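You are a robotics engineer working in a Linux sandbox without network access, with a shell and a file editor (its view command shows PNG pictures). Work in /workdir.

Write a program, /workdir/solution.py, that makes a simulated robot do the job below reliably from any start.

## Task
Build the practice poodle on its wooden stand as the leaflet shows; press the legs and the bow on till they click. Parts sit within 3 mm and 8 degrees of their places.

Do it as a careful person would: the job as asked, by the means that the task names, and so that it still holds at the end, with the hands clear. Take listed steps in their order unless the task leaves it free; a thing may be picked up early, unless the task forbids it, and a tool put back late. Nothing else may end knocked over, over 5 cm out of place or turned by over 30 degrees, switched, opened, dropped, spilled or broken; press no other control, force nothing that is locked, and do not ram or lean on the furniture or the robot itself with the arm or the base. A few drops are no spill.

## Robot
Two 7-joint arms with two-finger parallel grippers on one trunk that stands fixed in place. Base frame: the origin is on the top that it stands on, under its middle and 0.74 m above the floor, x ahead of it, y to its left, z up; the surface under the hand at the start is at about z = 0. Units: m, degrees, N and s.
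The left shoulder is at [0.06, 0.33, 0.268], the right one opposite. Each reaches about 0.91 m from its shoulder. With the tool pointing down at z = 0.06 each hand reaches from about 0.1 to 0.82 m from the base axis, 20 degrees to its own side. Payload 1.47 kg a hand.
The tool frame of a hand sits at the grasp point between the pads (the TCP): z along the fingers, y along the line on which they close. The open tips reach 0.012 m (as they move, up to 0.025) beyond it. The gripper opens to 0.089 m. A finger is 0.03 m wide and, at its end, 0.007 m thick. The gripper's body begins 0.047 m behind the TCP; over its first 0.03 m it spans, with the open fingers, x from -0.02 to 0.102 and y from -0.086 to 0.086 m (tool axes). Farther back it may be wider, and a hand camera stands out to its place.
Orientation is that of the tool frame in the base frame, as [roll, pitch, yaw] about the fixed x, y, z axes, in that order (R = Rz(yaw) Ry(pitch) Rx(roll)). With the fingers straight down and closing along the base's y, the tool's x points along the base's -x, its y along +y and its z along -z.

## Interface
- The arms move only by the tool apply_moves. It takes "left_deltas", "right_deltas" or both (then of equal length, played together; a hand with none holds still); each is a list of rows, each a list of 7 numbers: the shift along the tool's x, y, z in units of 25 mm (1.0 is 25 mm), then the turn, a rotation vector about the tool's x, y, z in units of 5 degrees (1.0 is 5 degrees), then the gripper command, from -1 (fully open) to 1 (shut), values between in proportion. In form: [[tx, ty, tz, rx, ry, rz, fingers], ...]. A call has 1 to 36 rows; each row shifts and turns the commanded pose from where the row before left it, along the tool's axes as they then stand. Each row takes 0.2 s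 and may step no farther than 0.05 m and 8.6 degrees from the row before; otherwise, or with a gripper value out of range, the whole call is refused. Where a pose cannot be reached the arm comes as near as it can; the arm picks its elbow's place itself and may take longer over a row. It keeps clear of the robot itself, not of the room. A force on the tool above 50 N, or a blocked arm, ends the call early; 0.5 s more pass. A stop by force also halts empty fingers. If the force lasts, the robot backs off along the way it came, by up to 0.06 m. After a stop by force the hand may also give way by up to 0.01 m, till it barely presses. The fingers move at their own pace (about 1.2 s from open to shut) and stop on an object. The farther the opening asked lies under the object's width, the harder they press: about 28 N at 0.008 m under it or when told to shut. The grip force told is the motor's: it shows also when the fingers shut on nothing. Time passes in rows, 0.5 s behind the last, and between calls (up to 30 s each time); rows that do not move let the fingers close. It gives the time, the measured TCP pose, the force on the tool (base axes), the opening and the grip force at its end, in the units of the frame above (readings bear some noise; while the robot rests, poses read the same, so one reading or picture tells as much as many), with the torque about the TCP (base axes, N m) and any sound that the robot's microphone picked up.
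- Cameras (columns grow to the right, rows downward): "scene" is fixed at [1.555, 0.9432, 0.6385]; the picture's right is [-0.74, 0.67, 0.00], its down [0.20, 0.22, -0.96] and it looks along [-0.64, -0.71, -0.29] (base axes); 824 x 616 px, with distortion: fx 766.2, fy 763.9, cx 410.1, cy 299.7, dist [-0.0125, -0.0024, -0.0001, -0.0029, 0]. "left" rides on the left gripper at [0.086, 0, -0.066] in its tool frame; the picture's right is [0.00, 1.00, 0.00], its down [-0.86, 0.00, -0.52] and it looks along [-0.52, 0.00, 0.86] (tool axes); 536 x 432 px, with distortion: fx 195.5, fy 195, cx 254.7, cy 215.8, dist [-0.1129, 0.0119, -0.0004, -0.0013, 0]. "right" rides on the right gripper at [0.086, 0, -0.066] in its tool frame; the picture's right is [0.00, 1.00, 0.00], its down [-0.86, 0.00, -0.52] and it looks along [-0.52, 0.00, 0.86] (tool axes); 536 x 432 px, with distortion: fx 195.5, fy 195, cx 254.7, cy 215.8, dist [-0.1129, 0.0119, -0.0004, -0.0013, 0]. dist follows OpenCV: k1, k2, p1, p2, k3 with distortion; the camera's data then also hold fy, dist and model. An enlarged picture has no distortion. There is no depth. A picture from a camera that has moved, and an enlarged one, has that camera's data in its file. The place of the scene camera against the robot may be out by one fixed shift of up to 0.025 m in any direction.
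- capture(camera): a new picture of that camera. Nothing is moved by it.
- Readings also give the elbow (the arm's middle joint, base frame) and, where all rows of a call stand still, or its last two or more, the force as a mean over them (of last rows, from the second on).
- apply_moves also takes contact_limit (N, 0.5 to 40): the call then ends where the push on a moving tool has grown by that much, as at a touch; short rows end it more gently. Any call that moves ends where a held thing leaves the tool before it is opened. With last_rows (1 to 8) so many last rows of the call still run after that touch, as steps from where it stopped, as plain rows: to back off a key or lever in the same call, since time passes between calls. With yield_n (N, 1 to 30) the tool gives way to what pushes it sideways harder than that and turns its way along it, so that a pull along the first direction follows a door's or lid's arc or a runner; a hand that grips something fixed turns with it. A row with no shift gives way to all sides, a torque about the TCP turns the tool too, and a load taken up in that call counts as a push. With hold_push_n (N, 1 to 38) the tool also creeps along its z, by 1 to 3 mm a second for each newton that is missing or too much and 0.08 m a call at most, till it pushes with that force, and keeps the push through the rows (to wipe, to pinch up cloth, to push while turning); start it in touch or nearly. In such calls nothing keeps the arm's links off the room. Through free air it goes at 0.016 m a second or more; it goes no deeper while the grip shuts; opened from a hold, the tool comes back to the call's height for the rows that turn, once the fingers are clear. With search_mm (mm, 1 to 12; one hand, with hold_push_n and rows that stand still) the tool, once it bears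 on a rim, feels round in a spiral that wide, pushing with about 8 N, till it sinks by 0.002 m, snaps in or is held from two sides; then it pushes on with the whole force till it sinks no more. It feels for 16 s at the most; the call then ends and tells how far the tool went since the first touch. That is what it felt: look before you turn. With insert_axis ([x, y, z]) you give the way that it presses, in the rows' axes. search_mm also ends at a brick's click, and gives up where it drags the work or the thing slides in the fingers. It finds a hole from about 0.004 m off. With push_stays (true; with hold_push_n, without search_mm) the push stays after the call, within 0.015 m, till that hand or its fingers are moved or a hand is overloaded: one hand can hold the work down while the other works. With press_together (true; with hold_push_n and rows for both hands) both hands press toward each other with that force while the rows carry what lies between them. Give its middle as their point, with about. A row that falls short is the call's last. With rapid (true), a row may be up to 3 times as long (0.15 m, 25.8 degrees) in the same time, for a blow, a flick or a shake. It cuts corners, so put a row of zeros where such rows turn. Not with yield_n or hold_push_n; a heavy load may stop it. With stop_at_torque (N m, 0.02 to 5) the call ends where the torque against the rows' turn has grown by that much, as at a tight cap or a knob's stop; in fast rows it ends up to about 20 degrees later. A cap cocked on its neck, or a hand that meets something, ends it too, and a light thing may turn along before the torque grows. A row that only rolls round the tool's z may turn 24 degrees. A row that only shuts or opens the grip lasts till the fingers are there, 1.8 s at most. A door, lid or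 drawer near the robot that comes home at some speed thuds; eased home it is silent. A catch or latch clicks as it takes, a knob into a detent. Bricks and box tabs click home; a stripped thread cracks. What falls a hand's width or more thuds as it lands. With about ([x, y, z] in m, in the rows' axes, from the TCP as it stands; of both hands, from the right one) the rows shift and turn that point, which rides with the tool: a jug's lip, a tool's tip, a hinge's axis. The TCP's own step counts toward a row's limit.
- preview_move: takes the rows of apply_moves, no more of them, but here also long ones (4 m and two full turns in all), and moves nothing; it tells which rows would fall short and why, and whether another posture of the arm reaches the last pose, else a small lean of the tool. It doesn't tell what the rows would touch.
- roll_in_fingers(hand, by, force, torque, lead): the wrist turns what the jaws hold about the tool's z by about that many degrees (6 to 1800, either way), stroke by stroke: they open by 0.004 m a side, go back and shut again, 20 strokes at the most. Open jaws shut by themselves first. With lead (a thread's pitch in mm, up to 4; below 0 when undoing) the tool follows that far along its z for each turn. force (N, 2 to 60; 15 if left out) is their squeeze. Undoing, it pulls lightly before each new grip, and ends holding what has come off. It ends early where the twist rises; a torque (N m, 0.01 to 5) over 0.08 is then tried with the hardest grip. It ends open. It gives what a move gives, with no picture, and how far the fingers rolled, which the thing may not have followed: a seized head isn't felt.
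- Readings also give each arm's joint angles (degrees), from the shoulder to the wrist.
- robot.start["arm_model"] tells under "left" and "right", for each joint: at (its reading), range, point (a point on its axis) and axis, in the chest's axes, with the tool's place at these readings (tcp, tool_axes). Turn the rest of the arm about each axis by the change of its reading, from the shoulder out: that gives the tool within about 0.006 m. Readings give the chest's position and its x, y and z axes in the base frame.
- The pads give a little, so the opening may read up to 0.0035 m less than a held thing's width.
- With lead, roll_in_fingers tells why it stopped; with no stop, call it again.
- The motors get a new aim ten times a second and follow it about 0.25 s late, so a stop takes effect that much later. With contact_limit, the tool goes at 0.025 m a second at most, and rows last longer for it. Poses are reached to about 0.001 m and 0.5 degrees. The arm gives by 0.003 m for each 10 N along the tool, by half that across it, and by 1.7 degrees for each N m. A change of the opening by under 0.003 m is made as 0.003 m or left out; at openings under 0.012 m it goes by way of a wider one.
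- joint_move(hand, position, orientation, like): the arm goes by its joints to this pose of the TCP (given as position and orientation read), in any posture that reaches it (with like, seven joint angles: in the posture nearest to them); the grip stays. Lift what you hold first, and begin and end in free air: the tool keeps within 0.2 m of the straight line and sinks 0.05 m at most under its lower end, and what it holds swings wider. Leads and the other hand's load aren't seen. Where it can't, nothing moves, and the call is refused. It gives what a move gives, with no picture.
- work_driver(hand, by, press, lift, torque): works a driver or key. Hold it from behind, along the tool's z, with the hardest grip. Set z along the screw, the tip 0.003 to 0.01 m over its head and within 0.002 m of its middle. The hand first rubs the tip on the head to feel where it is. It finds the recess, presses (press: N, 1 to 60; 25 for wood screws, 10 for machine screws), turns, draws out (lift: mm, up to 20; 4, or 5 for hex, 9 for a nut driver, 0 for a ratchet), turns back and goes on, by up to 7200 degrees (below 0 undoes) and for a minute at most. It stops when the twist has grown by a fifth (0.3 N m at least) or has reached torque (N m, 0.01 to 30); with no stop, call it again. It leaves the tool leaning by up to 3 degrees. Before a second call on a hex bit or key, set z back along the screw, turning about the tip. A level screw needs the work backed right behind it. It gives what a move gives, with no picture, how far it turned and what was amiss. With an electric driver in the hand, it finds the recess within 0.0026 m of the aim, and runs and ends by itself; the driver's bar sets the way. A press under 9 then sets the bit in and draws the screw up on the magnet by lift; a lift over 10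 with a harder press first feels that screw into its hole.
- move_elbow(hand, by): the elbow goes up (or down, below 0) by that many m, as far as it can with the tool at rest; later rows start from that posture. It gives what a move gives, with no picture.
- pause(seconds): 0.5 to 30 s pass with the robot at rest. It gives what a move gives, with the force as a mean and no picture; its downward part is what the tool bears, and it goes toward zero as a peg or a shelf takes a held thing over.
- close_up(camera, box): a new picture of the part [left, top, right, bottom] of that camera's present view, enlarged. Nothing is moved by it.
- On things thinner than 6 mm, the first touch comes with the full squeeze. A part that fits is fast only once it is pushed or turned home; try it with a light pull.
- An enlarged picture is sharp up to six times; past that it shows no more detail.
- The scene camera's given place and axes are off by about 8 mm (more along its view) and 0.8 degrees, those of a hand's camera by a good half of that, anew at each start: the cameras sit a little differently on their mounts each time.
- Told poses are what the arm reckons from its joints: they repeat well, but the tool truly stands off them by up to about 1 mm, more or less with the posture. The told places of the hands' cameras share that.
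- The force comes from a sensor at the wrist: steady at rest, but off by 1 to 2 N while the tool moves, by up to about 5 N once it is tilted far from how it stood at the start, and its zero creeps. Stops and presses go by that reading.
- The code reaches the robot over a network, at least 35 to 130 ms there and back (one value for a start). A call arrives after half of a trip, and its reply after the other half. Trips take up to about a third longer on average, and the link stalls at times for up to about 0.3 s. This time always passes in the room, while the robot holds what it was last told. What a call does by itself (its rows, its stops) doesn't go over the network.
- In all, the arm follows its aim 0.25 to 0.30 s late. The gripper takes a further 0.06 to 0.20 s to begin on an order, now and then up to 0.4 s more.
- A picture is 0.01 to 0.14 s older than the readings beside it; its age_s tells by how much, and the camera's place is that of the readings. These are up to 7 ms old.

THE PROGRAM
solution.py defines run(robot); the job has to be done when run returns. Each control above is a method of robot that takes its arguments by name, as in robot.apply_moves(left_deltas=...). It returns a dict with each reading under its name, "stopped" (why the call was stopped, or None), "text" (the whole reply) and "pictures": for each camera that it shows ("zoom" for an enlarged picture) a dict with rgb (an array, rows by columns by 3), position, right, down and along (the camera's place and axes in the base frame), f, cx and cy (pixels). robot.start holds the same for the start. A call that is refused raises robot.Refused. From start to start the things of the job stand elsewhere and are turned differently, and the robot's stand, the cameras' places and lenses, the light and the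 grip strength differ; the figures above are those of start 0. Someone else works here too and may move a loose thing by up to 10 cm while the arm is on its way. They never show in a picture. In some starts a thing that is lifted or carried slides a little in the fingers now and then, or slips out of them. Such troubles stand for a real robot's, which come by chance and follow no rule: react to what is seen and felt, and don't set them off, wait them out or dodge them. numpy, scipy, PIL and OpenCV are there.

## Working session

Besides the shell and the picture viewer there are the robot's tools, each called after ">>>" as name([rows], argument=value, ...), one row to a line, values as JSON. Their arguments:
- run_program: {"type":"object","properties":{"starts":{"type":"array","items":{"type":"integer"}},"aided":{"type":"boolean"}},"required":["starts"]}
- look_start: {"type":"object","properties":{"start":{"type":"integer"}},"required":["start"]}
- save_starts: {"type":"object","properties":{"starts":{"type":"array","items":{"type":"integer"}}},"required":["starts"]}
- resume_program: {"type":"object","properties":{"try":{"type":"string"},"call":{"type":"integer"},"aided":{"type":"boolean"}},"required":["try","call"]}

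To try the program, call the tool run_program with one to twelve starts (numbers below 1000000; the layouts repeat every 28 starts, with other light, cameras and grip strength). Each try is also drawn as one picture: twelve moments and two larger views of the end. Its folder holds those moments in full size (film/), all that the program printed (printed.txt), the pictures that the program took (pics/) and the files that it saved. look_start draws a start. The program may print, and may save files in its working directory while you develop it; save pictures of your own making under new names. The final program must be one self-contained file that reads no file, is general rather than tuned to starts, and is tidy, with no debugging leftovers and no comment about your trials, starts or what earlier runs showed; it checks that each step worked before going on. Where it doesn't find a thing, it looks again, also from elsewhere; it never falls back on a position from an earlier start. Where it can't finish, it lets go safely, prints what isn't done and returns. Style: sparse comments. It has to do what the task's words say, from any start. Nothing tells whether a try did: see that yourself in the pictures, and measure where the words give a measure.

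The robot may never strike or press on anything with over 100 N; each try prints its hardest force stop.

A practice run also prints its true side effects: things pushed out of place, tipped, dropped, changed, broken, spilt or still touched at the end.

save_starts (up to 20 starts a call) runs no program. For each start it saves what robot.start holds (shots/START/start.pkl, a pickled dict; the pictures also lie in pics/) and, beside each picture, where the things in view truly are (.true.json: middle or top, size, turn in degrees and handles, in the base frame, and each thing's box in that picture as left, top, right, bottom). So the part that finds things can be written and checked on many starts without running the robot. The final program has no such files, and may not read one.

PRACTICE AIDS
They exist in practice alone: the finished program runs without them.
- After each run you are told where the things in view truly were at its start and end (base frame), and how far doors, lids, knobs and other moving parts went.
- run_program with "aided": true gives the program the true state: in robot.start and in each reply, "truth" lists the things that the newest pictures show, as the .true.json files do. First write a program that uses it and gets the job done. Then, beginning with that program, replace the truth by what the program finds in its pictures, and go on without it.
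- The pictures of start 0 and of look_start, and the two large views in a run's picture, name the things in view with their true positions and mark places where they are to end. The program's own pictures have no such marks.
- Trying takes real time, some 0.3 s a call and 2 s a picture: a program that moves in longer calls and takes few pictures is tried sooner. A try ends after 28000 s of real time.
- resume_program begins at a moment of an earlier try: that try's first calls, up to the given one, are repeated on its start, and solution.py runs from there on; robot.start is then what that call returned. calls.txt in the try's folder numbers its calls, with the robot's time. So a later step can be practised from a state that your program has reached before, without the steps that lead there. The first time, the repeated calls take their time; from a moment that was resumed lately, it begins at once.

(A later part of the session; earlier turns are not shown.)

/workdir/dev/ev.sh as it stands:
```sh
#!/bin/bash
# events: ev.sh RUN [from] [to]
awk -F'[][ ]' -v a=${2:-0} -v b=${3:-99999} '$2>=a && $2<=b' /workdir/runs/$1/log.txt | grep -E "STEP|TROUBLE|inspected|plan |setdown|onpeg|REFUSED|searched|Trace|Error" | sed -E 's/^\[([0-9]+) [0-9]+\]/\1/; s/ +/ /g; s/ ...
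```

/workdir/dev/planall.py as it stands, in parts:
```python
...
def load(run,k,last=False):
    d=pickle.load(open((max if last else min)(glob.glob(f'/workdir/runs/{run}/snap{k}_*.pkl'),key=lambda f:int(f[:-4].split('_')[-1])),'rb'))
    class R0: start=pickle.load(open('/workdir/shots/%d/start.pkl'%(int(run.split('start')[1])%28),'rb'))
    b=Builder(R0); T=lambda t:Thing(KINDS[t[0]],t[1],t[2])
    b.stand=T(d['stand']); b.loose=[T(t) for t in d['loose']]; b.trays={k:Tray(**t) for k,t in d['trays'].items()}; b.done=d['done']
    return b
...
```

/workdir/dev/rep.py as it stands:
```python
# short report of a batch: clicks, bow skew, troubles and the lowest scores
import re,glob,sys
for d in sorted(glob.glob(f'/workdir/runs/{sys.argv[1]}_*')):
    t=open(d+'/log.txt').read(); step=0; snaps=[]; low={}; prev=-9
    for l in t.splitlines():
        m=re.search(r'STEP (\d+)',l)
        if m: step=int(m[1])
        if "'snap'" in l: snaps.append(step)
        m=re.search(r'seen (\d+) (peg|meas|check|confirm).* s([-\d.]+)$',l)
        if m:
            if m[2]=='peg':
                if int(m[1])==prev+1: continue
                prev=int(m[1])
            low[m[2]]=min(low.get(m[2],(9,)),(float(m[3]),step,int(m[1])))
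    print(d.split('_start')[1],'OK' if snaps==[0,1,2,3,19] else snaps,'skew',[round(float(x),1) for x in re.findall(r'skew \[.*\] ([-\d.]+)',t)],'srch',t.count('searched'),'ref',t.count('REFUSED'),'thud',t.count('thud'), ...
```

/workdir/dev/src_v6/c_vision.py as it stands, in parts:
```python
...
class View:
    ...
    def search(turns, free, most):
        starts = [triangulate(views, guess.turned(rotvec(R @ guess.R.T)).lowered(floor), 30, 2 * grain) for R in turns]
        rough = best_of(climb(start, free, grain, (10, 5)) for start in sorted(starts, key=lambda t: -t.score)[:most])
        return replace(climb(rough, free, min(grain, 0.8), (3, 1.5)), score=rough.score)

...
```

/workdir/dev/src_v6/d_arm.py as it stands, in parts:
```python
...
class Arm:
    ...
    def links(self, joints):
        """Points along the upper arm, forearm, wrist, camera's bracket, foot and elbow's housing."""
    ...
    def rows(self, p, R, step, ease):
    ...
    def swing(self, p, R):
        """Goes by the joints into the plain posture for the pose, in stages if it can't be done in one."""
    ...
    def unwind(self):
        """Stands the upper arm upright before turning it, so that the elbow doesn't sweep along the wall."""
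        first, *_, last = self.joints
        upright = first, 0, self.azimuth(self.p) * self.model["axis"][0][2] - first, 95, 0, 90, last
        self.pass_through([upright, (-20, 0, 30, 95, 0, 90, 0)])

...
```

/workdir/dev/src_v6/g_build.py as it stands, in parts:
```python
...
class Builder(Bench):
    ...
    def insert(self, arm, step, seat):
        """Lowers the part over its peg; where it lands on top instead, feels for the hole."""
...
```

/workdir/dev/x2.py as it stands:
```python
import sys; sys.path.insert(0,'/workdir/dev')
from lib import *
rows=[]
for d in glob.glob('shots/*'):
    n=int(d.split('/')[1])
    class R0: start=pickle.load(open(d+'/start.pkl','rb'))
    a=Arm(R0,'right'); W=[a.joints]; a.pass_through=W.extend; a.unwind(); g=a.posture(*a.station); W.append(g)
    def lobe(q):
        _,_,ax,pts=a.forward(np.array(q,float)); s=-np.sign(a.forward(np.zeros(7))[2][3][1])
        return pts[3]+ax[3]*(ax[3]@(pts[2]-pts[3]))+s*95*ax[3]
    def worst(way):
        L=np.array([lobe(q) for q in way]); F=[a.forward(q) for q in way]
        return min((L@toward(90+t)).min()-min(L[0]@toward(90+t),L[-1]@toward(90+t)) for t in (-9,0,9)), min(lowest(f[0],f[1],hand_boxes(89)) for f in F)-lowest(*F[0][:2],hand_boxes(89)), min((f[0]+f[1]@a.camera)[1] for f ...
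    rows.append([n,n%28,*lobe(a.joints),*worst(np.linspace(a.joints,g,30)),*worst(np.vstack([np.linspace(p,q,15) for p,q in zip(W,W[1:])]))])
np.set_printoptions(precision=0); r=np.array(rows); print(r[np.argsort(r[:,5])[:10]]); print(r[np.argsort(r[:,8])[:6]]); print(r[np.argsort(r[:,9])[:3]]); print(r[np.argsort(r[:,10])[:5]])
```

>>> run_program(starts=[5034,5064,5040,5061,5102,5009,5010,5011,5030,5050,5055,5073])

```text
start 5034: the program ran to its end; ended at 739 s after 502 calls; force stops 0; side effects: none; picture: runs/044_start5034/film.png
truly, at the start (base frame, m): poodle stand middle [0.496, 0.044, 0.019], turned 79.0 degrees; ankle pompom middle [0.488, -0.335, 0.018], turned 83.0 degrees; ankle pompom middle [0.494, -0.28, 0.018], turned 83.0 degrees; ankle pompom middle [0.501, -0.226, 0.018], turned 83.0 degrees; ankle pompom middle [0.507, -0.171, 0.018], turned 83.0 degrees; poodle body middle [0.356, -0.254, 0.064], turned 83.0 degrees; hip rosette middle [0.425, -0.328, 0.014], turned 83.0 degrees; hip rosette middle [0.432, -0.268, 0.014], turned 83.0 degrees; poodle tail middle [0.442, -0.164, 0.032], turned 83.0 degrees; tail pompom middle [0.439, -0.214, 0.02], turned 83.0 degrees; neck ruff middle [0.599, 0.236, 0.016], turned 83.0 degrees; poodle collar middle [0.639, 0.389, 0.01], turned -148.0 degrees; poodle head middle [0.412, 0.274, 0.041], turned 83.0 degrees; poodle ear middle [0.489, 0.239, 0.025], turned 83.0 degrees; poodle ear middle [0.612, 0.463, 0.021], turned -101.0 degrees; topknot middle [0.472, 0.402, 0.015], turned -127.0 degrees
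truly, at the end (base frame, m): poodle stand middle [0.496, 0.044, 0.019], turned 79.0 degrees; ankle pompom middle [0.506, -0.007, 0.048], turned 85.0 degrees; ankle pompom middle [0.525, 0.087, 0.048], turned 41.0 degrees; ankle pompom middle [0.466, 0.001, 0.048], turned 70.0 degrees; ankle pompom middle [0.486, 0.095, 0.048], turned 70.0 degrees; poodle body middle [0.496, 0.044, 0.163], turned 78.0 degrees; hip rosette middle [0.504, 0.004, 0.176], turned 71.0 degrees; hip rosette middle [0.474, 0.011, 0.176], turned 27.0 degrees; poodle tail middle [0.482, -0.025, 0.192], turned 87.0 degrees; tail pompom middle [0.482, -0.025, 0.222], turned 102.0 degrees; neck ruff middle [0.507, 0.096, 0.184], turned 73.0 degrees; poodle collar middle [0.507, 0.096, 0.201], turned 110.0 degrees; poodle head middle [0.51, 0.111, 0.245], turned 79.0 degrees; poodle ear middle [0.473, 0.102, 0.233], turned 87.0 degrees; poodle ear middle [0.541, 0.088, 0.233], turned -127.0 degrees; topknot middle [0.507, 0.095, 0.259], turned 145.0 degrees
real 1240 cpu 36 calls [502, 738.9] pics 164

start 5064: the program ran to its end; ended at 712 s after 493 calls; force stops 0; side effects: none; picture: runs/044_start5064/film.png
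truly, at the start (base frame, m): poodle stand middle [0.528, 0.018, 0.019], turned 88.0 degrees; ankle pompom middle [0.611, -0.367, 0.018], turned 94.0 degrees; ankle pompom middle [0.608, -0.312, 0.018], turned 94.0 degrees; ankle pompom middle [0.604, -0.257, 0.018], turned 94.0 degrees; ankle pompom middle [0.6, -0.202, 0.018], turned 94.0 degrees; poodle body middle [0.467, -0.311, 0.064], turned 94.0 degrees; hip rosette middle [0.548, -0.371, 0.014], turned 94.0 degrees; hip rosette middle [0.544, -0.311, 0.014], turned 94.0 degrees; poodle tail middle [0.536, -0.207, 0.032], turned 94.0 degrees; tail pompom middle [0.541, -0.256, 0.02], turned 94.0 degrees; neck ruff middle [0.622, 0.213, 0.016], turned 91.0 degrees; poodle collar middle [0.583, 0.278, 0.01], turned 11.0 degrees; poodle head middle [0.432, 0.226, 0.041], turned 91.0 degrees; poodle ear middle [0.512, 0.201, 0.025], turned 91.0 degrees; poodle ear middle [0.531, 0.269, 0.025], turned -21.0 degrees; topknot middle [0.43, 0.356, 0.015], turned -5.0 degrees
truly, at the end (base frame, m): poodle stand middle [0.528, 0.018, 0.019], turned 88.0 degrees; ankle pompom middle [0.546, -0.031, 0.048], turned 108.0 degrees; ankle pompom middle [0.55, 0.064, 0.048], turned 151.0 degrees; ankle pompom middle [0.507, -0.03, 0.048], turned 64.0 degrees; ankle pompom middle [0.51, 0.067, 0.048], turned 77.0 degrees; poodle body middle [0.528, 0.017, 0.163], turned 88.0 degrees; hip rosette middle [0.542, -0.021, 0.176], turned 92.0 degrees; hip rosette middle [0.511, -0.02, 0.176], turned 107.0 degrees; poodle tail middle [0.526, -0.053, 0.192], turned 122.0 degrees; tail pompom middle [0.526, -0.053, 0.222], turned 107.0 degrees; neck ruff middle [0.529, 0.069, 0.184], turned 74.0 degrees; poodle collar middle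 [0.53, 0.069, 0.201], turned -20.0 degrees; poodle head middle [0.53, 0.085, 0.245], turned 88.0 degrees; poodle ear middle [0.496, 0.07, 0.233], turned 103.0 degrees; poodle ear middle [0.564, 0.067, 0.233], turned -38.0 degrees; topknot middle [0.53, 0.069, 0.259], turned -97.0 degrees
real 1199 cpu 34 calls [493, 712.0] pics 164

start 5040: the program ran to its end; ended at 713 s after 510 calls; force stops 0; side effects: none; picture: runs/044_start5040/film.png
truly, at the start (base frame, m): poodle stand middle [0.544, 0.043, 0.019], turned -89.0 degrees; ankle pompom middle [0.532, -0.324, 0.018], turned 85.0 degrees; ankle pompom middle [0.536, -0.269, 0.018], turned 85.0 degrees; ankle pompom middle [0.541, -0.214, 0.018], turned 85.0 degrees; ankle pompom middle [0.545, -0.159, 0.018], turned 85.0 degrees; poodle body middle [0.398, -0.248, 0.064], turned 85.0 degrees; hip rosette middle [0.469, -0.319, 0.014], turned 85.0 degrees; hip rosette middle [0.474, -0.259, 0.014], turned 85.0 degrees; poodle tail middle [0.48, -0.154, 0.032], turned 85.0 degrees; tail pompom middle [0.478, -0.204, 0.02], turned 85.0 degrees; neck ruff middle [0.64, 0.234, 0.016], turned 82.0 degrees; poodle collar middle [0.485, 0.486, 0.006], turned 20.0 degrees; poodle head middle [0.454, 0.275, 0.041], turned 82.0 degrees; poodle ear middle [0.53, 0.239, 0.025], turned 82.0 degrees; poodle ear middle [0.598, 0.303, 0.025], turned 85.0 degrees; topknot middle [0.478, 0.401, 0.015], turned -85.0 degrees
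truly, at the end (base frame, m): poodle stand middle [0.544, 0.042, 0.019], turned -90.0 degrees; ankle pompom middle [0.565, -0.006, 0.048], turned 101.0 degrees; ankle pompom middle [0.563, 0.091, 0.048], turned 55.0 degrees; ankle pompom middle [0.524, -0.006, 0.048], turned 70.0 degrees; ankle pompom middle [0.523, 0.09, 0.048], turned 86.0 degrees; poodle body middle [0.544, 0.043, 0.163], turned 90.0 degrees; hip rosette middle [0.559, 0.005, 0.176], turned 85.0 degrees; hip rosette middle [0.529, 0.005, 0.176], turned 42.0 degrees; poodle tail middle [0.545, -0.028, 0.192], turned 101.0 degrees; tail pompom middle [0.545, -0.028, 0.222], turned 101.0 degrees; neck ruff middle [0.544, 0.095, 0.184], turned 68.0 degrees; poodle collar middle [0.544, 0.095, 0.201], turned -40.0 degrees; poodle head middle [0.544, 0.111, 0.245], turned 90.0 degrees; poodle ear middle [0.51, 0.094, 0.233], turned 97.0 degrees; poodle ear middle [0.579, 0.094, 0.233], turned 86.0 degrees; topknot middle [0.545, 0.094, 0.259], turned -157.0 degrees
real 1198 cpu 36 calls [510, 713.4] pics 164

start 5061: the program ran to its end; ended at 782 s after 520 calls; force stops 0; side effects: none; picture: runs/044_start5061/film.png
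truly, at the start (base frame, m): poodle stand middle [0.481, -0.055, 0.019], turned 144.0 degrees; ankle pompom middle [0.738, -0.291, 0.018], turned 132.0 degrees; ankle pompom middle [0.701, -0.25, 0.018], turned 132.0 degrees; ankle pompom middle [0.665, -0.209, 0.018], turned 132.0 degrees; ankle pompom middle [0.628, -0.168, 0.018], turned 132.0 degrees; poodle body middle [0.59, -0.336, 0.064], turned 132.0 degrees; hip rosette middle [0.691, -0.333, 0.014], turned 132.0 degrees; hip rosette middle [0.651, -0.288, 0.014], turned 132.0 degrees; poodle tail middle [0.58, -0.211, 0.032], turned 132.0 degrees; tail pompom middle [0.614, -0.247, 0.02], turned 132.0 degrees; neck ruff middle [0.386, 0.172, 0.016], turned 132.0 degrees; poodle collar middle [0.31, 0.248, 0.01], turned -113.0 degrees; poodle head middle [0.233, 0.058, 0.041], turned 132.0 degrees; poodle ear middle [0.31, 0.092, 0.025], turned 132.0 degrees; poodle ear middle [0.24, 0.311, 0.021], turned 123.0 degrees; topknot middle [0.183, 0.191, 0.015], turned 132.0 degrees
truly, at the end (base frame, m): poodle stand middle [0.48, -0.056, 0.019], turned 144.0 degrees; ankle pompom middle [0.531, -0.068, 0.048], turned 170.0 degrees; ankle pompom middle [0.453, -0.011, 0.048], turned -175.0 degrees; ankle pompom middle [0.507, -0.1, 0.048], turned 170.0 degrees; ankle pompom middle [0.429, -0.043, 0.048], turned -175.0 degrees; poodle body middle [0.481, -0.055, 0.163], turned 144.0 degrees; hip rosette middle [0.52, -0.065, 0.176], turned -175.0 degrees; hip rosette middle [0.502, -0.09, 0.176], turned 170.0 degrees; poodle tail middle [0.538, -0.097, 0.192], turned 125.0 degrees; tail pompom middle [0.538, -0.097, 0.222], turned 140.0 degrees; neck ruff middle [0.439, -0.025, 0.184], turned 126.0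 degrees; poodle collar middle [0.439, -0.025, 0.201], turned -134.0 degrees; poodle head middle [0.426, -0.015, 0.245], turned 144.0 degrees; poodle ear middle [0.419, -0.052, 0.233], turned 49.0 degrees; poodle ear middle [0.459, 0.003, 0.233], turned 103.0 degrees; topknot middle [0.439, -0.025, 0.259], turned -159.0 degrees
real 1311 cpu 83 calls [520, 781.6] pics 164

start 5102: the program ran to its end; ended at 999 s after 572 calls; force stops 0; side effects: none; picture: runs/044_start5102/film.png
truly, at the start (base frame, m): poodle stand middle [0.411, 0.02, 0.019], turned 128.0 degrees; ankle pompom middle [0.728, -0.222, 0.018], turned 132.0 degrees; ankle pompom middle [0.691, -0.181, 0.018], turned 132.0 degrees; ankle pompom middle [0.655, -0.14, 0.018], turned 132.0 degrees; ankle pompom middle [0.618, -0.099, 0.018], turned 132.0 degrees; poodle body middle [0.581, -0.267, 0.064], turned 132.0 degrees; hip rosette middle [0.681, -0.264, 0.014], turned 132.0 degrees; hip rosette middle [0.641, -0.22, 0.014], turned 132.0 degrees; poodle tail middle [0.57, -0.143, 0.032], turned 132.0 degrees; tail pompom middle [0.605, -0.179, 0.02], turned 132.0 degrees; neck ruff middle [0.372, 0.241, 0.016], turned 131.0 degrees; poodle collar middle [0.172, 0.356, 0.006], turned -9.0 degrees; poodle head middle [0.218, 0.128, 0.041], turned 131.0 degrees; poodle ear middle [0.296, 0.161, 0.025], turned 131.0 degrees; poodle ear middle [0.296, 0.244, 0.025], turned 41.0 degrees; topknot middle [0.158, 0.217, 0.015], turned 72.0 degrees
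truly, at the end (base frame, m): poodle stand middle [0.411, 0.02, 0.019], turned 128.0 degrees; ankle pompom middle [0.456, -0.005, 0.048], turned 156.0 degrees; ankle pompom middle [0.397, 0.07, 0.048], turned -160.0 degrees; ankle pompom middle [0.424, -0.03, 0.048], turned -175.0 degrees; ankle pompom middle [0.365, 0.044, 0.048], turned -160.0 degrees; poodle body middle [0.411, 0.019, 0.163], turned 129.0 degrees; hip rosette middle [0.447, 0.0, 0.176], turned 170.0 degrees; hip rosette middle [0.423, -0.019, 0.176], turned 155.0 degrees; poodle tail middle [0.456, -0.036, 0.192], turned 156.0 degrees; tail pompom middle [0.456, -0.036, 0.222], turned 155.0 degrees; neck ruff middle [0.38, 0.06, 0.184], turned 125.0 degrees; poodle collar middle [0.38, 0.06, 0.201], turned 0.0 degrees; poodle head middle [0.369, 0.073, 0.245], turned 129.0 degrees; poodle ear middle [0.352, 0.038, 0.233], turned 110.0 degrees; poodle ear middle [0.406, 0.081, 0.233], turned 5.0 degrees; topknot middle [0.38, 0.06, 0.259], turned 111.0 degrees
topknot: the right arm fell short
topknot: the right arm fell short
real 1652 cpu 214 calls [572, 999.0] pics 180

start 5009: the program ran to its end; ended at 723 s after 513 calls; force stops 0; side effects: none; picture: runs/044_start5009/film.png
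truly, at the start (base frame, m): poodle stand middle [0.52, 0.031, 0.019], turned 76.0 degrees; ankle pompom middle [0.526, -0.339, 0.018], turned 85.0 degrees; ankle pompom middle [0.531, -0.284, 0.018], turned 85.0 degrees; ankle pompom middle [0.536, -0.23, 0.018], turned 85.0 degrees; ankle pompom middle [0.542, -0.175, 0.018], turned 85.0 degrees; poodle body middle [0.393, -0.261, 0.064], turned 85.0 degrees; hip rosette middle [0.463, -0.333, 0.014], turned 85.0 degrees; hip rosette middle [0.469, -0.273, 0.014], turned 85.0 degrees; poodle tail middle [0.477, -0.169, 0.032], turned 85.0 degrees; tail pompom middle [0.474, -0.219, 0.02], turned 85.0 degrees; neck ruff middle [0.626, 0.234, 0.016], turned 85.0 degrees; poodle collar middle [0.45, 0.406, 0.01], turned -67.0 degrees; poodle head middle [0.438, 0.268, 0.041], turned 85.0 degrees; poodle ear middle [0.515, 0.235, 0.025], turned 85.0 degrees; poodle ear middle [0.446, 0.483, 0.021], turned -120.0 degrees; topknot middle [0.531, 0.472, 0.011], turned -140.0 degrees
truly, at the end (base frame, m): poodle stand middle [0.52, 0.03, 0.019], turned 76.0 degrees; ankle pompom middle [0.527, -0.021, 0.048], turned 82.0 degrees; ankle pompom middle [0.552, 0.071, 0.048], turned 49.0 degrees; ankle pompom middle [0.489, -0.012, 0.048], turned 70.0 degrees; ankle pompom middle [0.512, 0.082, 0.048], turned 70.0 degrees; poodle body middle [0.52, 0.031, 0.163], turned 75.0 degrees; hip rosette middle [0.526, -0.01, 0.176], turned 69.0 degrees; hip rosette middle [0.496, -0.002, 0.176], turned 26.0 degrees; poodle tail middle [0.503, -0.038, 0.192], turned 99.0 degrees; tail pompom middle [0.503, -0.038, 0.222], turned 100.0 degrees; neck ruff middle [0.534, 0.081, 0.184], turned 71.0 degrees; poodle collar middle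 [0.533, 0.081, 0.201], turned -174.0 degrees; poodle head middle [0.537, 0.096, 0.245], turned 75.0 degrees; poodle ear middle [0.501, 0.089, 0.233], turned 85.0 degrees; poodle ear middle [0.567, 0.072, 0.233], turned -149.0 degrees; topknot middle [0.533, 0.081, 0.259], turned 138.0 degrees
real 1226 cpu 36 calls [513, 723.2] pics 164

start 5010: the program ran to its end; ended at 710 s after 496 calls; force stops 0; side effects: none; picture: runs/044_start5010/film.png
truly, at the start (base frame, m): poodle stand middle [0.522, 0.076, 0.019], turned 85.0 degrees; ankle pompom middle [0.534, -0.308, 0.018], turned 84.0 degrees; ankle pompom middle [0.54, -0.253, 0.018], turned 84.0 degrees; ankle pompom middle [0.546, -0.198, 0.018], turned 84.0 degrees; ankle pompom middle [0.551, -0.143, 0.018], turned 84.0 degrees; poodle body middle [0.402, -0.228, 0.064], turned 84.0 degrees; hip rosette middle [0.472, -0.301, 0.014], turned 84.0 degrees; hip rosette middle [0.478, -0.241, 0.014], turned 84.0 degrees; poodle tail middle [0.487, -0.137, 0.032], turned 84.0 degrees; tail pompom middle [0.484, -0.187, 0.02], turned 84.0 degrees; neck ruff middle [0.634, 0.267, 0.016], turned 85.0 degrees; poodle collar middle [0.632, 0.346, 0.01], turned 139.0 degrees; poodle head middle [0.446, 0.298, 0.041], turned 85.0 degrees; poodle ear middle [0.523, 0.266, 0.025], turned 85.0 degrees; poodle ear middle [0.558, 0.337, 0.025], turned 29.0 degrees; topknot middle [0.487, 0.415, 0.015], turned -29.0 degrees
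truly, at the end (base frame, m): poodle stand middle [0.522, 0.076, 0.019], turned 85.0 degrees; ankle pompom middle [0.538, 0.027, 0.048], turned 94.0 degrees; ankle pompom middle [0.545, 0.122, 0.048], turned 48.0 degrees; ankle pompom middle [0.498, 0.03, 0.048], turned 78.0 degrees; ankle pompom middle [0.506, 0.126, 0.048], turned 77.0 degrees; poodle body middle [0.523, 0.076, 0.163], turned 86.0 degrees; hip rosette middle [0.535, 0.037, 0.176], turned 79.0 degrees; hip rosette middle [0.504, 0.04, 0.176], turned 35.0 degrees; poodle tail middle [0.517, 0.006, 0.192], turned 95.0 degrees; tail pompom middle [0.517, 0.006, 0.222], turned 109.0 degrees; neck ruff middle [0.526, 0.128, 0.184], turned 50.0 degrees; poodle collar middle [0.526, 0.128, 0.201], turned 120.0 degrees; poodle head middle [0.528, 0.144, 0.245], turned 85.0 degrees; poodle ear middle [0.492, 0.131, 0.233], turned 97.0 degrees; poodle ear middle [0.561, 0.125, 0.233], turned 25.0 degrees; topknot middle [0.527, 0.129, 0.259], turned -63.0 degrees
real 1196 cpu 35 calls [496, 709.8] pics 164

start 5011: the program ran to its end; ended at 717 s after 503 calls; force stops 0; side effects: none; picture: runs/044_start5011/film.png
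truly, at the start (base frame, m): poodle stand middle [0.523, 0.028, 0.019], turned 95.0 degrees; ankle pompom middle [0.533, -0.342, 0.018], turned 85.0 degrees; ankle pompom middle [0.538, -0.287, 0.018], turned 85.0 degrees; ankle pompom middle [0.542, -0.232, 0.018], turned 85.0 degrees; ankle pompom middle [0.547, -0.177, 0.018], turned 85.0 degrees; poodle body middle [0.399, -0.265, 0.064], turned 85.0 degrees; hip rosette middle [0.47, -0.336, 0.014], turned 85.0 degrees; hip rosette middle [0.475, -0.276, 0.014], turned 85.0 degrees; poodle tail middle [0.482, -0.172, 0.032], turned 85.0 degrees; tail pompom middle [0.48, -0.222, 0.02], turned 85.0 degrees; neck ruff middle [0.631, 0.228, 0.016], turned 85.0 degrees; poodle collar middle [0.656, 0.377, 0.01], turned 102.0 degrees; poodle head middle [0.443, 0.261, 0.041], turned 85.0 degrees; poodle ear middle [0.521, 0.228, 0.025], turned 85.0 degrees; poodle ear middle [0.563, 0.406, 0.025], turned 134.0 degrees; topknot middle [0.581, 0.336, 0.015], turned 149.0 degrees
truly, at the end (base frame, m): poodle stand middle [0.522, 0.028, 0.019], turned 95.0 degrees; ankle pompom middle [0.547, -0.019, 0.048], turned 104.0 degrees; ankle pompom middle [0.539, 0.077, 0.048], turned 60.0 degrees; ankle pompom middle [0.506, -0.021, 0.048], turned 74.0 degrees; ankle pompom middle [0.498, 0.074, 0.048], turned 90.0 degrees; poodle body middle [0.523, 0.028, 0.163], turned 95.0 degrees; hip rosette middle [0.541, -0.009, 0.176], turned 89.0 degrees; hip rosette middle [0.511, -0.011, 0.176], turned 45.0 degrees; poodle tail middle [0.529, -0.043, 0.192], turned 120.0 degrees; tail pompom middle [0.529, -0.042, 0.222], turned 104.0 degrees; neck ruff middle [0.519, 0.08, 0.184], turned 75.0 degrees; poodle collar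 middle [0.519, 0.08, 0.201], turned 16.0 degrees; poodle head middle [0.518, 0.096, 0.245], turned 95.0 degrees; poodle ear middle [0.485, 0.077, 0.233], turned 105.0 degrees; poodle ear middle [0.553, 0.083, 0.233], turned -130.0 degrees; topknot middle [0.519, 0.079, 0.259], turned 124.0 degrees
real 1198 cpu 37 calls [503, 717.4] pics 164

start 5030: the program ran to its end; ended at 836 s after 550 calls; force stops 0; side effects: none; picture: runs/044_start5030/film.png
truly, at the start (base frame, m): poodle stand middle [0.492, -0.009, 0.019], turned 89.0 degrees; ankle pompom middle [0.521, -0.414, 0.018], turned 88.0 degrees; ankle pompom middle [0.523, -0.359, 0.018], turned 88.0 degrees; ankle pompom middle [0.524, -0.304, 0.018], turned 88.0 degrees; ankle pompom middle [0.526, -0.249, 0.018], turned 88.0 degrees; poodle body middle [0.383, -0.346, 0.064], turned 88.0 degrees; hip rosette middle [0.458, -0.413, 0.014], turned 88.0 degrees; hip rosette middle [0.46, -0.353, 0.014], turned 88.0 degrees; poodle tail middle [0.461, -0.248, 0.032], turned 88.0 degrees; tail pompom middle [0.462, -0.298, 0.02], turned 88.0 degrees; neck ruff middle [0.612, 0.176, 0.016], turned 87.0 degrees; poodle collar middle [0.607, 0.236, 0.01], turned -108.0 degrees; poodle head middle [0.423, 0.201, 0.041], turned 87.0 degrees; poodle ear middle [0.501, 0.171, 0.025], turned 87.0 degrees; poodle ear middle [0.476, 0.286, 0.025], turned -21.0 degrees; topknot middle [0.558, 0.402, 0.011], turned 118.0 degrees
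truly, at the end (base frame, m): poodle stand middle [0.491, -0.009, 0.019], turned 89.0 degrees; ankle pompom middle [0.51, -0.057, 0.048], turned 128.0 degrees; ankle pompom middle [0.511, 0.038, 0.048], turned 163.0 degrees; ankle pompom middle [0.47, -0.056, 0.048], turned 73.0 degrees; ankle pompom middle [0.472, 0.04, 0.048], turned 86.0 degrees; poodle body middle [0.492, -0.009, 0.163], turned 89.0 degrees; hip rosette middle [0.506, -0.047, 0.176], turned 102.0 degrees; hip rosette middle [0.476, -0.046, 0.176], turned 117.0 degrees; poodle tail middle [0.49, -0.08, 0.192], turned 117.0 degrees; tail pompom middle [0.49, -0.079, 0.222], turned 117.0 degrees; neck ruff middle [0.492, 0.043, 0.184], turned 103.0 degrees; poodle collar middle [0.493, 0.043, 0.201], turned -124.0 degrees; poodle head middle [0.493, 0.06, 0.245], turned 89.0 degrees; poodle ear middle [0.459, 0.044, 0.233], turned 101.0 degrees; poodle ear middle [0.527, 0.043, 0.233], turned -22.0 degrees; topknot middle [0.493, 0.044, 0.259], turned 12.0 degrees
real 1411 cpu 52 calls [550, 836.0] pics 174

start 5050: the program ran to its end; ended at 740 s after 507 calls; force stops 0; side effects: none; picture: runs/044_start5050/film.png
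truly, at the start (base frame, m): poodle stand middle [0.476, 0.098, 0.019], turned 91.0 degrees; ankle pompom middle [0.511, -0.308, 0.018], turned 87.0 degrees; ankle pompom middle [0.514, -0.253, 0.018], turned 87.0 degrees; ankle pompom middle [0.516, -0.198, 0.018], turned 87.0 degrees; ankle pompom middle [0.519, -0.143, 0.018], turned 87.0 degrees; poodle body middle [0.374, -0.236, 0.064], turned 87.0 degrees; hip rosette middle [0.448, -0.305, 0.014], turned 87.0 degrees; hip rosette middle [0.451, -0.245, 0.014], turned 87.0 degrees; poodle tail middle [0.454, -0.14, 0.032], turned 87.0 degrees; tail pompom middle [0.454, -0.19, 0.02], turned 87.0 degrees; neck ruff middle [0.607, 0.283, 0.016], turned 86.0 degrees; poodle collar middle [0.581, 0.371, 0.01], turned -17.0 degrees; poodle head middle [0.419, 0.314, 0.041], turned 86.0 degrees; poodle ear middle [0.496, 0.282, 0.025], turned 86.0 degrees; poodle ear middle [0.518, 0.319, 0.025], turned -154.0 degrees; topknot middle [0.476, 0.429, 0.015], turned 109.0 degrees
truly, at the end (base frame, m): poodle stand middle [0.475, 0.097, 0.019], turned 92.0 degrees; ankle pompom middle [0.496, 0.05, 0.048], turned 104.0 degrees; ankle pompom middle [0.493, 0.146, 0.048], turned 59.0 degrees; ankle pompom middle [0.456, 0.049, 0.048], turned 89.0 degrees; ankle pompom middle [0.454, 0.145, 0.048], turned 89.0 degrees; poodle body middle [0.476, 0.098, 0.163], turned 92.0 degrees; hip rosette middle [0.492, 0.061, 0.176], turned 88.0 degrees; hip rosette middle [0.462, 0.06, 0.176], turned 44.0 degrees; poodle tail middle [0.478, 0.027, 0.192], turned 104.0 degrees; tail pompom middle [0.477, 0.028, 0.222], turned 120.0 degrees; neck ruff middle [0.475, 0.15, 0.184], turned 57.0 degrees; poodle collar middle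 [0.474, 0.15, 0.201], turned -76.0 degrees; poodle head middle [0.474, 0.166, 0.245], turned 92.0 degrees; poodle ear middle [0.44, 0.148, 0.233], turned 73.0 degrees; poodle ear middle [0.509, 0.151, 0.233], turned -137.0 degrees; topknot middle [0.474, 0.15, 0.259], turned 66.0 degrees
real 1269 cpu 37 calls [507, 740.2] pics 164

start 5055: the program ran to its end; ended at 744 s after 506 calls; force stops 0; side effects: none; picture: runs/044_start5055/film.png
truly, at the start (base frame, m): poodle stand middle [0.505, 0.001, 0.019], turned -90.0 degrees; ankle pompom middle [0.547, -0.364, 0.018], turned 95.0 degrees; ankle pompom middle [0.543, -0.31, 0.018], turned 95.0 degrees; ankle pompom middle [0.538, -0.255, 0.018], turned 95.0 degrees; ankle pompom middle [0.534, -0.2, 0.018], turned 95.0 degrees; poodle body middle [0.402, -0.311, 0.064], turned 95.0 degrees; hip rosette middle [0.485, -0.37, 0.014], turned 95.0 degrees; hip rosette middle [0.48, -0.31, 0.014], turned 95.0 degrees; poodle tail middle [0.469, -0.206, 0.032], turned 95.0 degrees; tail pompom middle [0.475, -0.255, 0.02], turned 95.0 degrees; neck ruff middle [0.571, 0.226, 0.016], turned 95.0 degrees; poodle collar middle [0.492, 0.449, 0.006], turned 178.0 degrees; poodle head middle [0.38, 0.227, 0.041], turned 95.0 degrees; poodle ear middle [0.462, 0.207, 0.025], turned 95.0 degrees; poodle ear middle [0.467, 0.355, 0.025], turned -84.0 degrees; topknot middle [0.38, 0.369, 0.015], turned 87.0 degrees
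truly, at the end (base frame, m): poodle stand middle [0.505, 0.001, 0.019], turned -90.0 degrees; ankle pompom middle [0.525, -0.047, 0.048], turned 110.0 degrees; ankle pompom middle [0.525, 0.049, 0.048], turned 155.0 degrees; ankle pompom middle [0.485, -0.047, 0.048], turned 64.0 degrees; ankle pompom middle [0.485, 0.048, 0.048], turned 79.0 degrees; poodle body middle [0.505, 0.001, 0.163], turned 90.0 degrees; hip rosette middle [0.521, -0.037, 0.176], turned 95.0 degrees; hip rosette middle [0.49, -0.037, 0.176], turned 35.0 degrees; poodle tail middle [0.505, -0.07, 0.192], turned 125.0 degrees; tail pompom middle [0.506, -0.07, 0.222], turned 108.0 degrees; neck ruff middle [0.505, 0.053, 0.184], turned 79.0 degrees; poodle collar middle [0.505, 0.053, 0.201], turned 95.0 degrees; poodle head middle [0.505, 0.069, 0.245], turned 90.0 degrees; poodle ear middle [0.471, 0.053, 0.233], turned 109.0 degrees; poodle ear middle [0.539, 0.053, 0.233], turned -84.0 degrees; topknot middle [0.505, 0.053, 0.259], turned -33.0 degrees
real 1243 cpu 38 calls [506, 744.1] pics 165

start 5073: the program ran to its end; ended at 797 s after 527 calls; force stops 0; side effects: none; picture: runs/044_start5073/film.png
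truly, at the start (base frame, m): poodle stand middle [0.484, 0.061, 0.019], turned 87.0 degrees; ankle pompom middle [0.497, -0.32, 0.018], turned 82.0 degrees; ankle pompom middle [0.504, -0.266, 0.018], turned 82.0 degrees; ankle pompom middle [0.511, -0.211, 0.018], turned 82.0 degrees; ankle pompom middle [0.519, -0.157, 0.018], turned 82.0 degrees; poodle body middle [0.367, -0.237, 0.064], turned 82.0 degrees; hip rosette middle [0.434, -0.312, 0.014], turned 82.0 degrees; hip rosette middle [0.442, -0.253, 0.014], turned 82.0 degrees; poodle tail middle [0.454, -0.148, 0.032], turned 82.0 degrees; tail pompom middle [0.449, -0.198, 0.02], turned 82.0 degrees; neck ruff middle [0.619, 0.252, 0.016], turned 83.0 degrees; poodle collar middle [0.54, 0.318, 0.01], turned -148.0 degrees; poodle head middle [0.432, 0.291, 0.041], turned 83.0 degrees; poodle ear middle [0.509, 0.255, 0.025], turned 83.0 degrees; poodle ear middle [0.653, 0.386, 0.025], turned 113.0 degrees; topknot middle [0.489, 0.377, 0.015], turned 84.0 degrees
truly, at the end (base frame, m): poodle stand middle [0.484, 0.061, 0.019], turned 87.0 degrees; ankle pompom middle [0.502, 0.013, 0.048], turned 93.0 degrees; ankle pompom middle [0.507, 0.108, 0.048], turned 48.0 degrees; ankle pompom middle [0.461, 0.014, 0.048], turned 78.0 degrees; ankle pompom middle [0.466, 0.11, 0.048], turned 78.0 degrees; poodle body middle [0.484, 0.061, 0.163], turned 87.0 degrees; hip rosette middle [0.498, 0.023, 0.176], turned 79.0 degrees; hip rosette middle [0.467, 0.024, 0.176], turned 35.0 degrees; poodle tail middle [0.48, -0.009, 0.192], turned 94.0 degrees; tail pompom middle [0.481, -0.009, 0.222], turned 109.0 degrees; neck ruff middle [0.488, 0.113, 0.184], turned 53.0 degrees; poodle collar middle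 [0.488, 0.113, 0.201], turned 179.0 degrees; poodle head middle [0.488, 0.129, 0.245], turned 87.0 degrees; poodle ear middle [0.453, 0.114, 0.233], turned 93.0 degrees; poodle ear middle [0.522, 0.112, 0.233], turned 110.0 degrees; topknot middle [0.487, 0.112, 0.259], turned 49.0 degrees
body: stopped in row 7 (right hand): the held thing left the tool; the commanded pose is now the measured one
real 1365 cpu 59 calls [527, 796.9] pics 172
```

```bash
cd /workdir; rm -rf dev/src_v6; cp -r src dev/src_v6; python dev/rep.py 044; awk '/STEP 18/{f=1} /STEP 19/{f=0} f' runs/044_start5102/log.txt | grep -v ' pic ' | head -16 | sed -E 's/ +/ /g; s/F \[[^]]*\]//'| cut -c1-200; dev/ev.sh 044_start5030 | cut -c1-260 | grep -v "^[0-9]* STEP [0-9]* [a-z ]*; [0-9]* plan [^;]*$"; head -4 runs/044_start5064/log.txt | cut -c1-170
```

```text
5009 OK skew [1.0] srch 1 ref 1 thud 0 press 31 meas 0.59@18#150 conf 0.46@8#81 peg 0.67@19#160 chec 0.42@15#134
5010 OK skew [2.0] srch 1 ref 0 thud 0 press 25 meas 0.70@8#79 conf 0.46@8#81 peg 0.59@19#160 chec 0.40@13#120
5011 OK skew [1.0] srch 0 ref 1 thud 0 press 31 meas 0.73@8#79 conf 0.49@8#81 peg 0.64@19#160 chec 0.38@15#134
5030 OK skew [4.5, -0.6, -0.6] srch 1 ref 0 thud 0 press 25 meas 0.59@18#150 conf 0.48@8#81 peg 0.59@19#168 chec 0.37@13#120
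5034 OK skew [-0.3] srch 0 ref 0 thud 0 press 25 meas 0.70@8#79 conf 0.50@8#81 peg 0.56@19#160 chec 0.42@2#37
5040 OK skew [1.8] srch 0 ref 1 thud 0 press 31 meas 0.71@8#79 conf 0.51@8#81 peg 0.65@19#160 chec 0.42@15#134
5050 OK skew [1.1] srch 1 ref 0 thud 0 press 25 meas 0.72@8#79 conf 0.49@8#81 peg 0.59@19#160 chec 0.34@15#134
5055 OK skew [-0.7, -0.8] srch 0 ref 0 thud 0 press 25 meas 0.73@8#79 conf 0.49@8#81 peg 0.61@19#160 chec 0.42@3#45
5061 OK skew [1.4] srch 1 ref 1 thud 0 press 31 meas 0.72@8#79 conf 0.51@8#81 peg 0.61@16#139 chec 0.34@4#53
5064 OK skew [1.1] srch 0 ref 0 thud 0 press 25 meas 0.69@8#79 conf 0.50@8#81 peg 0.62@19#160 chec 0.38@13#120
5073 OK skew [-0.6] srch 1 ref 1 thud 0 press 31 meas 0.70@8#79 conf 0.47@8#89 peg 0.62@19#168 chec 0.35@15#142
5102 OK skew [1.7] srch 0 ref 1 thud 0 press 31 meas 0.64@13#115 conf 0.46@8#81 peg 0.56@19#176 chec 0.36@11#106
[459 711] STEP 18 topknot
[460 713] r joint 0 [ 479.5 -331.5 420.7] [180.0, -9.9, -0.2]  w 31.3 0.1 [-20, -18, 16, 105, 5, 82, -5] 
[461 714] l joint 0 [287.5 233.9 419.6] [-179.7, -10.1, -22.8]  w 15.0 0.0 [22, -49, 0, 126, 0, 92, 0] 
[462 714] plan right 0 1.5 [-6. 0. 27.3] clear [7.2, 13.6] tilt 0.0
[463 724] l joint 0 [480.4 329.9 419.9] [-179.9, -9.7, -0.1]  w 15.0 0.1 [0, -17, 0, 105, 0, 81, 0] 
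[464 725] r apply 1 {} [ 480.3 -330.4 419.9] [179.8, -9.8, 0.0]  w 54.4 0.0 [-20, -18, 16, 105, 5, 82, -4] 
[465 747] r joint 0 [161.7 216.6 266. ] [-179.9, 0.0, -30.1]  w 54.4 0.1 [77, 15, 2, 91, 0, 73, 110] 
[466 747] seen 150 meas | topknot [157.7 216.1 4. ] 0.0 s0.79
[466 747] seen 150 mark | topknot [157.5 216.3 4. ] 0.0 s0.95
[467 749] r apply 11 {} [162.7 213.3 193.9] [-179.9, 0.0, -30.1]  w 54.4 0.1 [76, 17, 3, 100, -1, 62, 110] {'right hand o': 'row 5 (row 5: the arm would meet the other arm; short by 0.0'}
[467 749] TROUBLE the right arm fell short
[468 751] r apply 5 {} [162.3 212.7 234.6] [-179.8, 0.0, -30.1]  w 54.4 0.0 [76, 15, 3, 96, -1, 68, 110] 
[468 751] STEP 18 topknot
[469 754] r joint 0 [357.6 -32.4 419.6] [-179.7, -10.0, 44.9]  w 54.4 0.0 [-19, -28, 45, 104, 24, 86, -20] 
[470 754] seen 151 stand | stand [408.8 21.2 0. ] 128.3 s0.34 | stand [410.9 19.4 0. ] 128.8 s0.64 | stand [425.2 1.6 0. ] -52.4 s0.22
[471 756] r joint 0 [ 479.9 -331.9 419.3] [-179.9, -9.9, -0.1]  w 54.4 0.0 [-21, -18, 16, 105, 6, 81, -5] 

268 STEP 9 hip rosette; 270 plan right 0 0.0 [0. 0. 27] clear [8.9, 6.0] tilt 0.0; 288 searched [-0.8 -1.3 0.3]
479 STEP 19 bow; 481 plan left 1 138 [-12 -0. 17] clear [3.1, 24] tilt 0.0; 494 setdown [568 174 10] [0.2 0. 0.2]; 507 I [576 169 10] tilt 0.0 sunk 0.0 0.76 
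[1 3]     l joint 0  [479.8 330.2 420.4] [-179.9, -10.1, 0.1] F [-0.1, -0.2, 0.0] w 88.8 0.0 [0, -17, 0, 106, 0, 81, 0] 
[2 5]     r joint 0  [ 513.7 -310.1  356. ] [-176.6, -3.9, 142.8] F [0.1, -0.1, 0.0] w 88.8 0.0 [98, 0, -96, 95, 0, 90, -140] 
[3 9]     r joint 0  [ 507.4 -251.2  356.2] [180.0, 5.0, 10.0] F [0.1, 0.1, 0.2] w 88.8 0.1 [99, 0, -90, 95, 0, 90, 0] 
[4 12]     r joint 0  [ 479.4 -329.8  419.8] [-179.9, -9.9, 0.2] F [-0.3, -0.5, 0.0] w 88.8 0.1 [-20, -18, 16, 105, 6, 81, -5] 
```

```bash
cd /workdir && for d in runs/044_*; do sed -n 2,3p $d/log.txt | grep -o '\[[-0-9, ]*\] $' | tr -d '\n'; echo; done; cat > dev/x5.py <<'E'
import sys,re; sys.path.insert(0,'/workdir/dev')
from planall import *
b=load('044_start5102',0); rows=[]
for d in glob.glob('runs/04[34]_*')+glob.glob('runs/03[049]_*'):
    for l in open(d+'/log.txt'):
        m=re.search(r'\[(\d+) \d+\] +([lr]) (?:apply|joint).*?(\[[-\d. ]+\]).* (\[[-\d, ]+\]) (.*)',l)
        if m and int(m[1])>5:
            a=b.arms['left' if m[2]=='l' else 'right']; q=np.array(eval(m[4]),float)
            if abs(q[0])>50:
                D=cdist(np.vstack(a.links(q)),a.neighbour); i,j=np.unravel_index(D.argmin(),D.shape)
                rows.append((round(D.min()),d[5:],m[1],m[2],m[3],int(i//12),int(j//12),'FAIL' if 'would meet' in m[5] else ''))
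seen=set()
for r in sorted(rows)[:90]:
    k=tuple(round(float(x)/25) for x in r[4][1:-1].split())
    if k not in seen or r[-1]: print(*r)
    seen.add(k)
E
python dev/x5.py
```

```text
[50, 0, -21, 95, 0, 90, -142] [36, 0, -26, 95, 0, 89, 0] 
[37, 0, -13, 95, 0, 89, -153] [27, 0, -17, 95, 0, 90, 0] 
[65, 0, -39, 95, 0, 89, -147] [51, 0, -41, 94, 0, 90, 0] 
[70, 0, -65, 94, 0, 90, -146] [66, 0, -56, 95, 0, 89, 0] 
[92, 0, -71, 94, 0, 90, -137] [78, 0, -68, 94, 0, 90, 0] 
[99, 0, -79, 95, 0, 89, -136] [86, 0, -76, 94, 1, 90, 0] 
[46, 0, -9, 95, 0, 89, -140] [29, 0, -19, 94, 0, 90, 0] 
[66, 0, -50, 95, 0, 90, -145] [56, 0, -46, 94, 0, 90, 0] 
[83, 0, -65, 94, 0, 90, -132] [71, 0, -62, 94, 0, 90, 0] 
[98, 0, -96, 95, 0, 90, -140] [99, 0, -90, 95, 0, 90, 0] 
[30, 0, -1, 95, 0, 89, -150] [19, 0, -9, 94, 0, 90, 0] 
[65, 0, -44, 95, 0, 90, -145] [53, 0, -44, 95, 0, 90, 0] 
128 030_start49 480 r [232.4 318.3  73.7] 3 4 
130 030_start49 482 r [232.  318.6  33.5] 3 4 
139 030_start49 485 r [232.6 319.3 236.4] 2 1 
145 030_start34 449 r [173.1 356.2 156.1] 2 4 
146 030_start49 419 r [310.6 247.9 258.6] 2 1 
146 043_start5005 443 r [241.8 317.  226.4] 2 1 
147 030_start34 448 r [173.4 356.4 115.5] 2 4 
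148 030_start34 445 r [174.  356.9  78.7] 2 4 
148 030_start47 295 l [ 384.3 -333.6  132.8] 2 2 
148 044_start5073 276 l [ 369.  -214.9  229.6] 2 2 
149 043_start5046 522 r [204.2 286.4 234. ] 2 1 
150 030_start34 447 r [173.1 356.6  75.9] 2 4 FAIL
153 030_start34 602 r [204.3 288.6  50.7] 2 4 
153 030_start34 604 r [204.3 288.4  31.1] 2 4 
153 030_start38 294 l [ 387.7 -223.3  130.7] 2 2 
154 034_start2947 465 l [ 416.  -162.7  276.6] 3 2 
157 030_start34 607 r [204.  288.  230.9] 2 1 
157 034_start2947 437 l [ 416.1 -162.3  272. ] 3 2 
157 044_start5102 483 r [163.  213.2 195.5] 2 4 FAIL
159 044_start5073 271 l [ 370.1 -214.8  152.3] 2 2 
159 044_start5102 467 r [162.7 213.3 193.9] 2 4 FAIL
161 044_start5102 481 r [163.3 216.9 255.9] 2 0 
162 030_start39 245 l [ 345.3 -268.   233.1] 2 2 
162 044_start5102 468 r [162.3 212.7 234.6] 2 0 
162 044_start5102 564 r [367.7  74.4 286.9] 2 0 
162 044_start5102 565 r [367.5  74.7 288.3] 2 0 
163 030_start34 600 r [205.6 288.2  79.7] 2 0 
163 030_start50 258 l [ 354.9 -253.   233.2] 2 2 
163 044_start5102 465 r [161.7 216.6 266. ] 2 1 
164 030_start49 535 r [307.1 102.1 354.2] 2 1 
164 039_start5026 279 l [ 398.9 -185.4  228.8] 2 2 
164 043_start5018 527 r [204.  287.8 103.1] 2 4 
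165 044_start5102 517 r [202.  289.3 161.8] 2 4 
166 043_start5018 530 r [204.3 287.2  52.6] 2 4 
167 034_start3094 245 r [445.9 165.3 229.3] 2 2 
168 043_start5046 519 r [205.2 286.3  33.9] 2 4 
169 030_start34 648 r [366.3  75.  326.1] 1 0 
169 044_start5050 262 r [432.6 165.4 229.1] 2 2 
170 044_start5102 485 r [162.1 213.1 255.5] 2 0 
171 030_start34 570 r [329.7 123.4 355.2] 3 2 
171 030_start48 26 r [491.5 110.5 109.8] 2 2 
172 039_start5026 274 l [ 399.  -185.6  152.2] 2 2 
173 043_start5046 558 r [367.5  73.7 343.4] 1 0 
174 043_start5018 567 r [454.4 -28.8 364.8] 2 2 
```

```bash
cd /workdir && sed -i 's/(-20, 0, 30, 95, 0, 90, 0)/(15, 8, 0, 103, 0, 90, 0)/' src/d_arm.py && cat > dev/p8.py <<'E'
def run(robot):
    b=Builder(robot); l,r=b.arms.values()
    l.swing(*l.station); r.unwind(); r.swing(*r.station)
E
python dev/x2.py | tail -14; python dev/build.py dev/p8.py
```

```text
[[5047.    7.  191. -386.  546.  -12.    0. -330.  -23.  -30. -330.]
 [5075.    7.  144. -394.  562.  -18.    0. -330.  -23.  -23. -330.]
 [   7.    7.  137. -393.  564.  -18.    0. -330.  -23.  -11. -330.]
 [5015.    3.  134. -395.  564.  -18.    0. -330.  -23.  -19. -330.]
 [5073.    5.  129. -401.  565.  -16.    0. -330.  -17.  -41. -330.]
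 [5006.   22.  122. -418.  562.  -17.    0. -330.   -6.  -42. -330.]]
[[5046.    6.   94. -494.  532.    0.    0. -330.    0. -113. -330.]
 [5049.    9.   94. -493.  533.    0.    0. -330.    0. -112. -330.]
 [5023.   11.   84. -510.  522.    0.    0. -330.    0. -109. -330.]]
[[   6.    6.   62. -461.  552.    0.    0. -678.    0.  -47. -678.]
 [5055.   15.   81. -530.  507.    0.    0. -331.    0.  -29. -331.]
 [5053.   13.   87. -508.  524.    0.    0. -331.    0.  -85. -331.]
 [5061.   21.  158. -552.  465.   -4.    0. -331.    0.  -79. -331.]
 [5042.    2.  117. -469.  542.   -3.    0. -331.   -0.  -10. -331.]]
1688 lines
```

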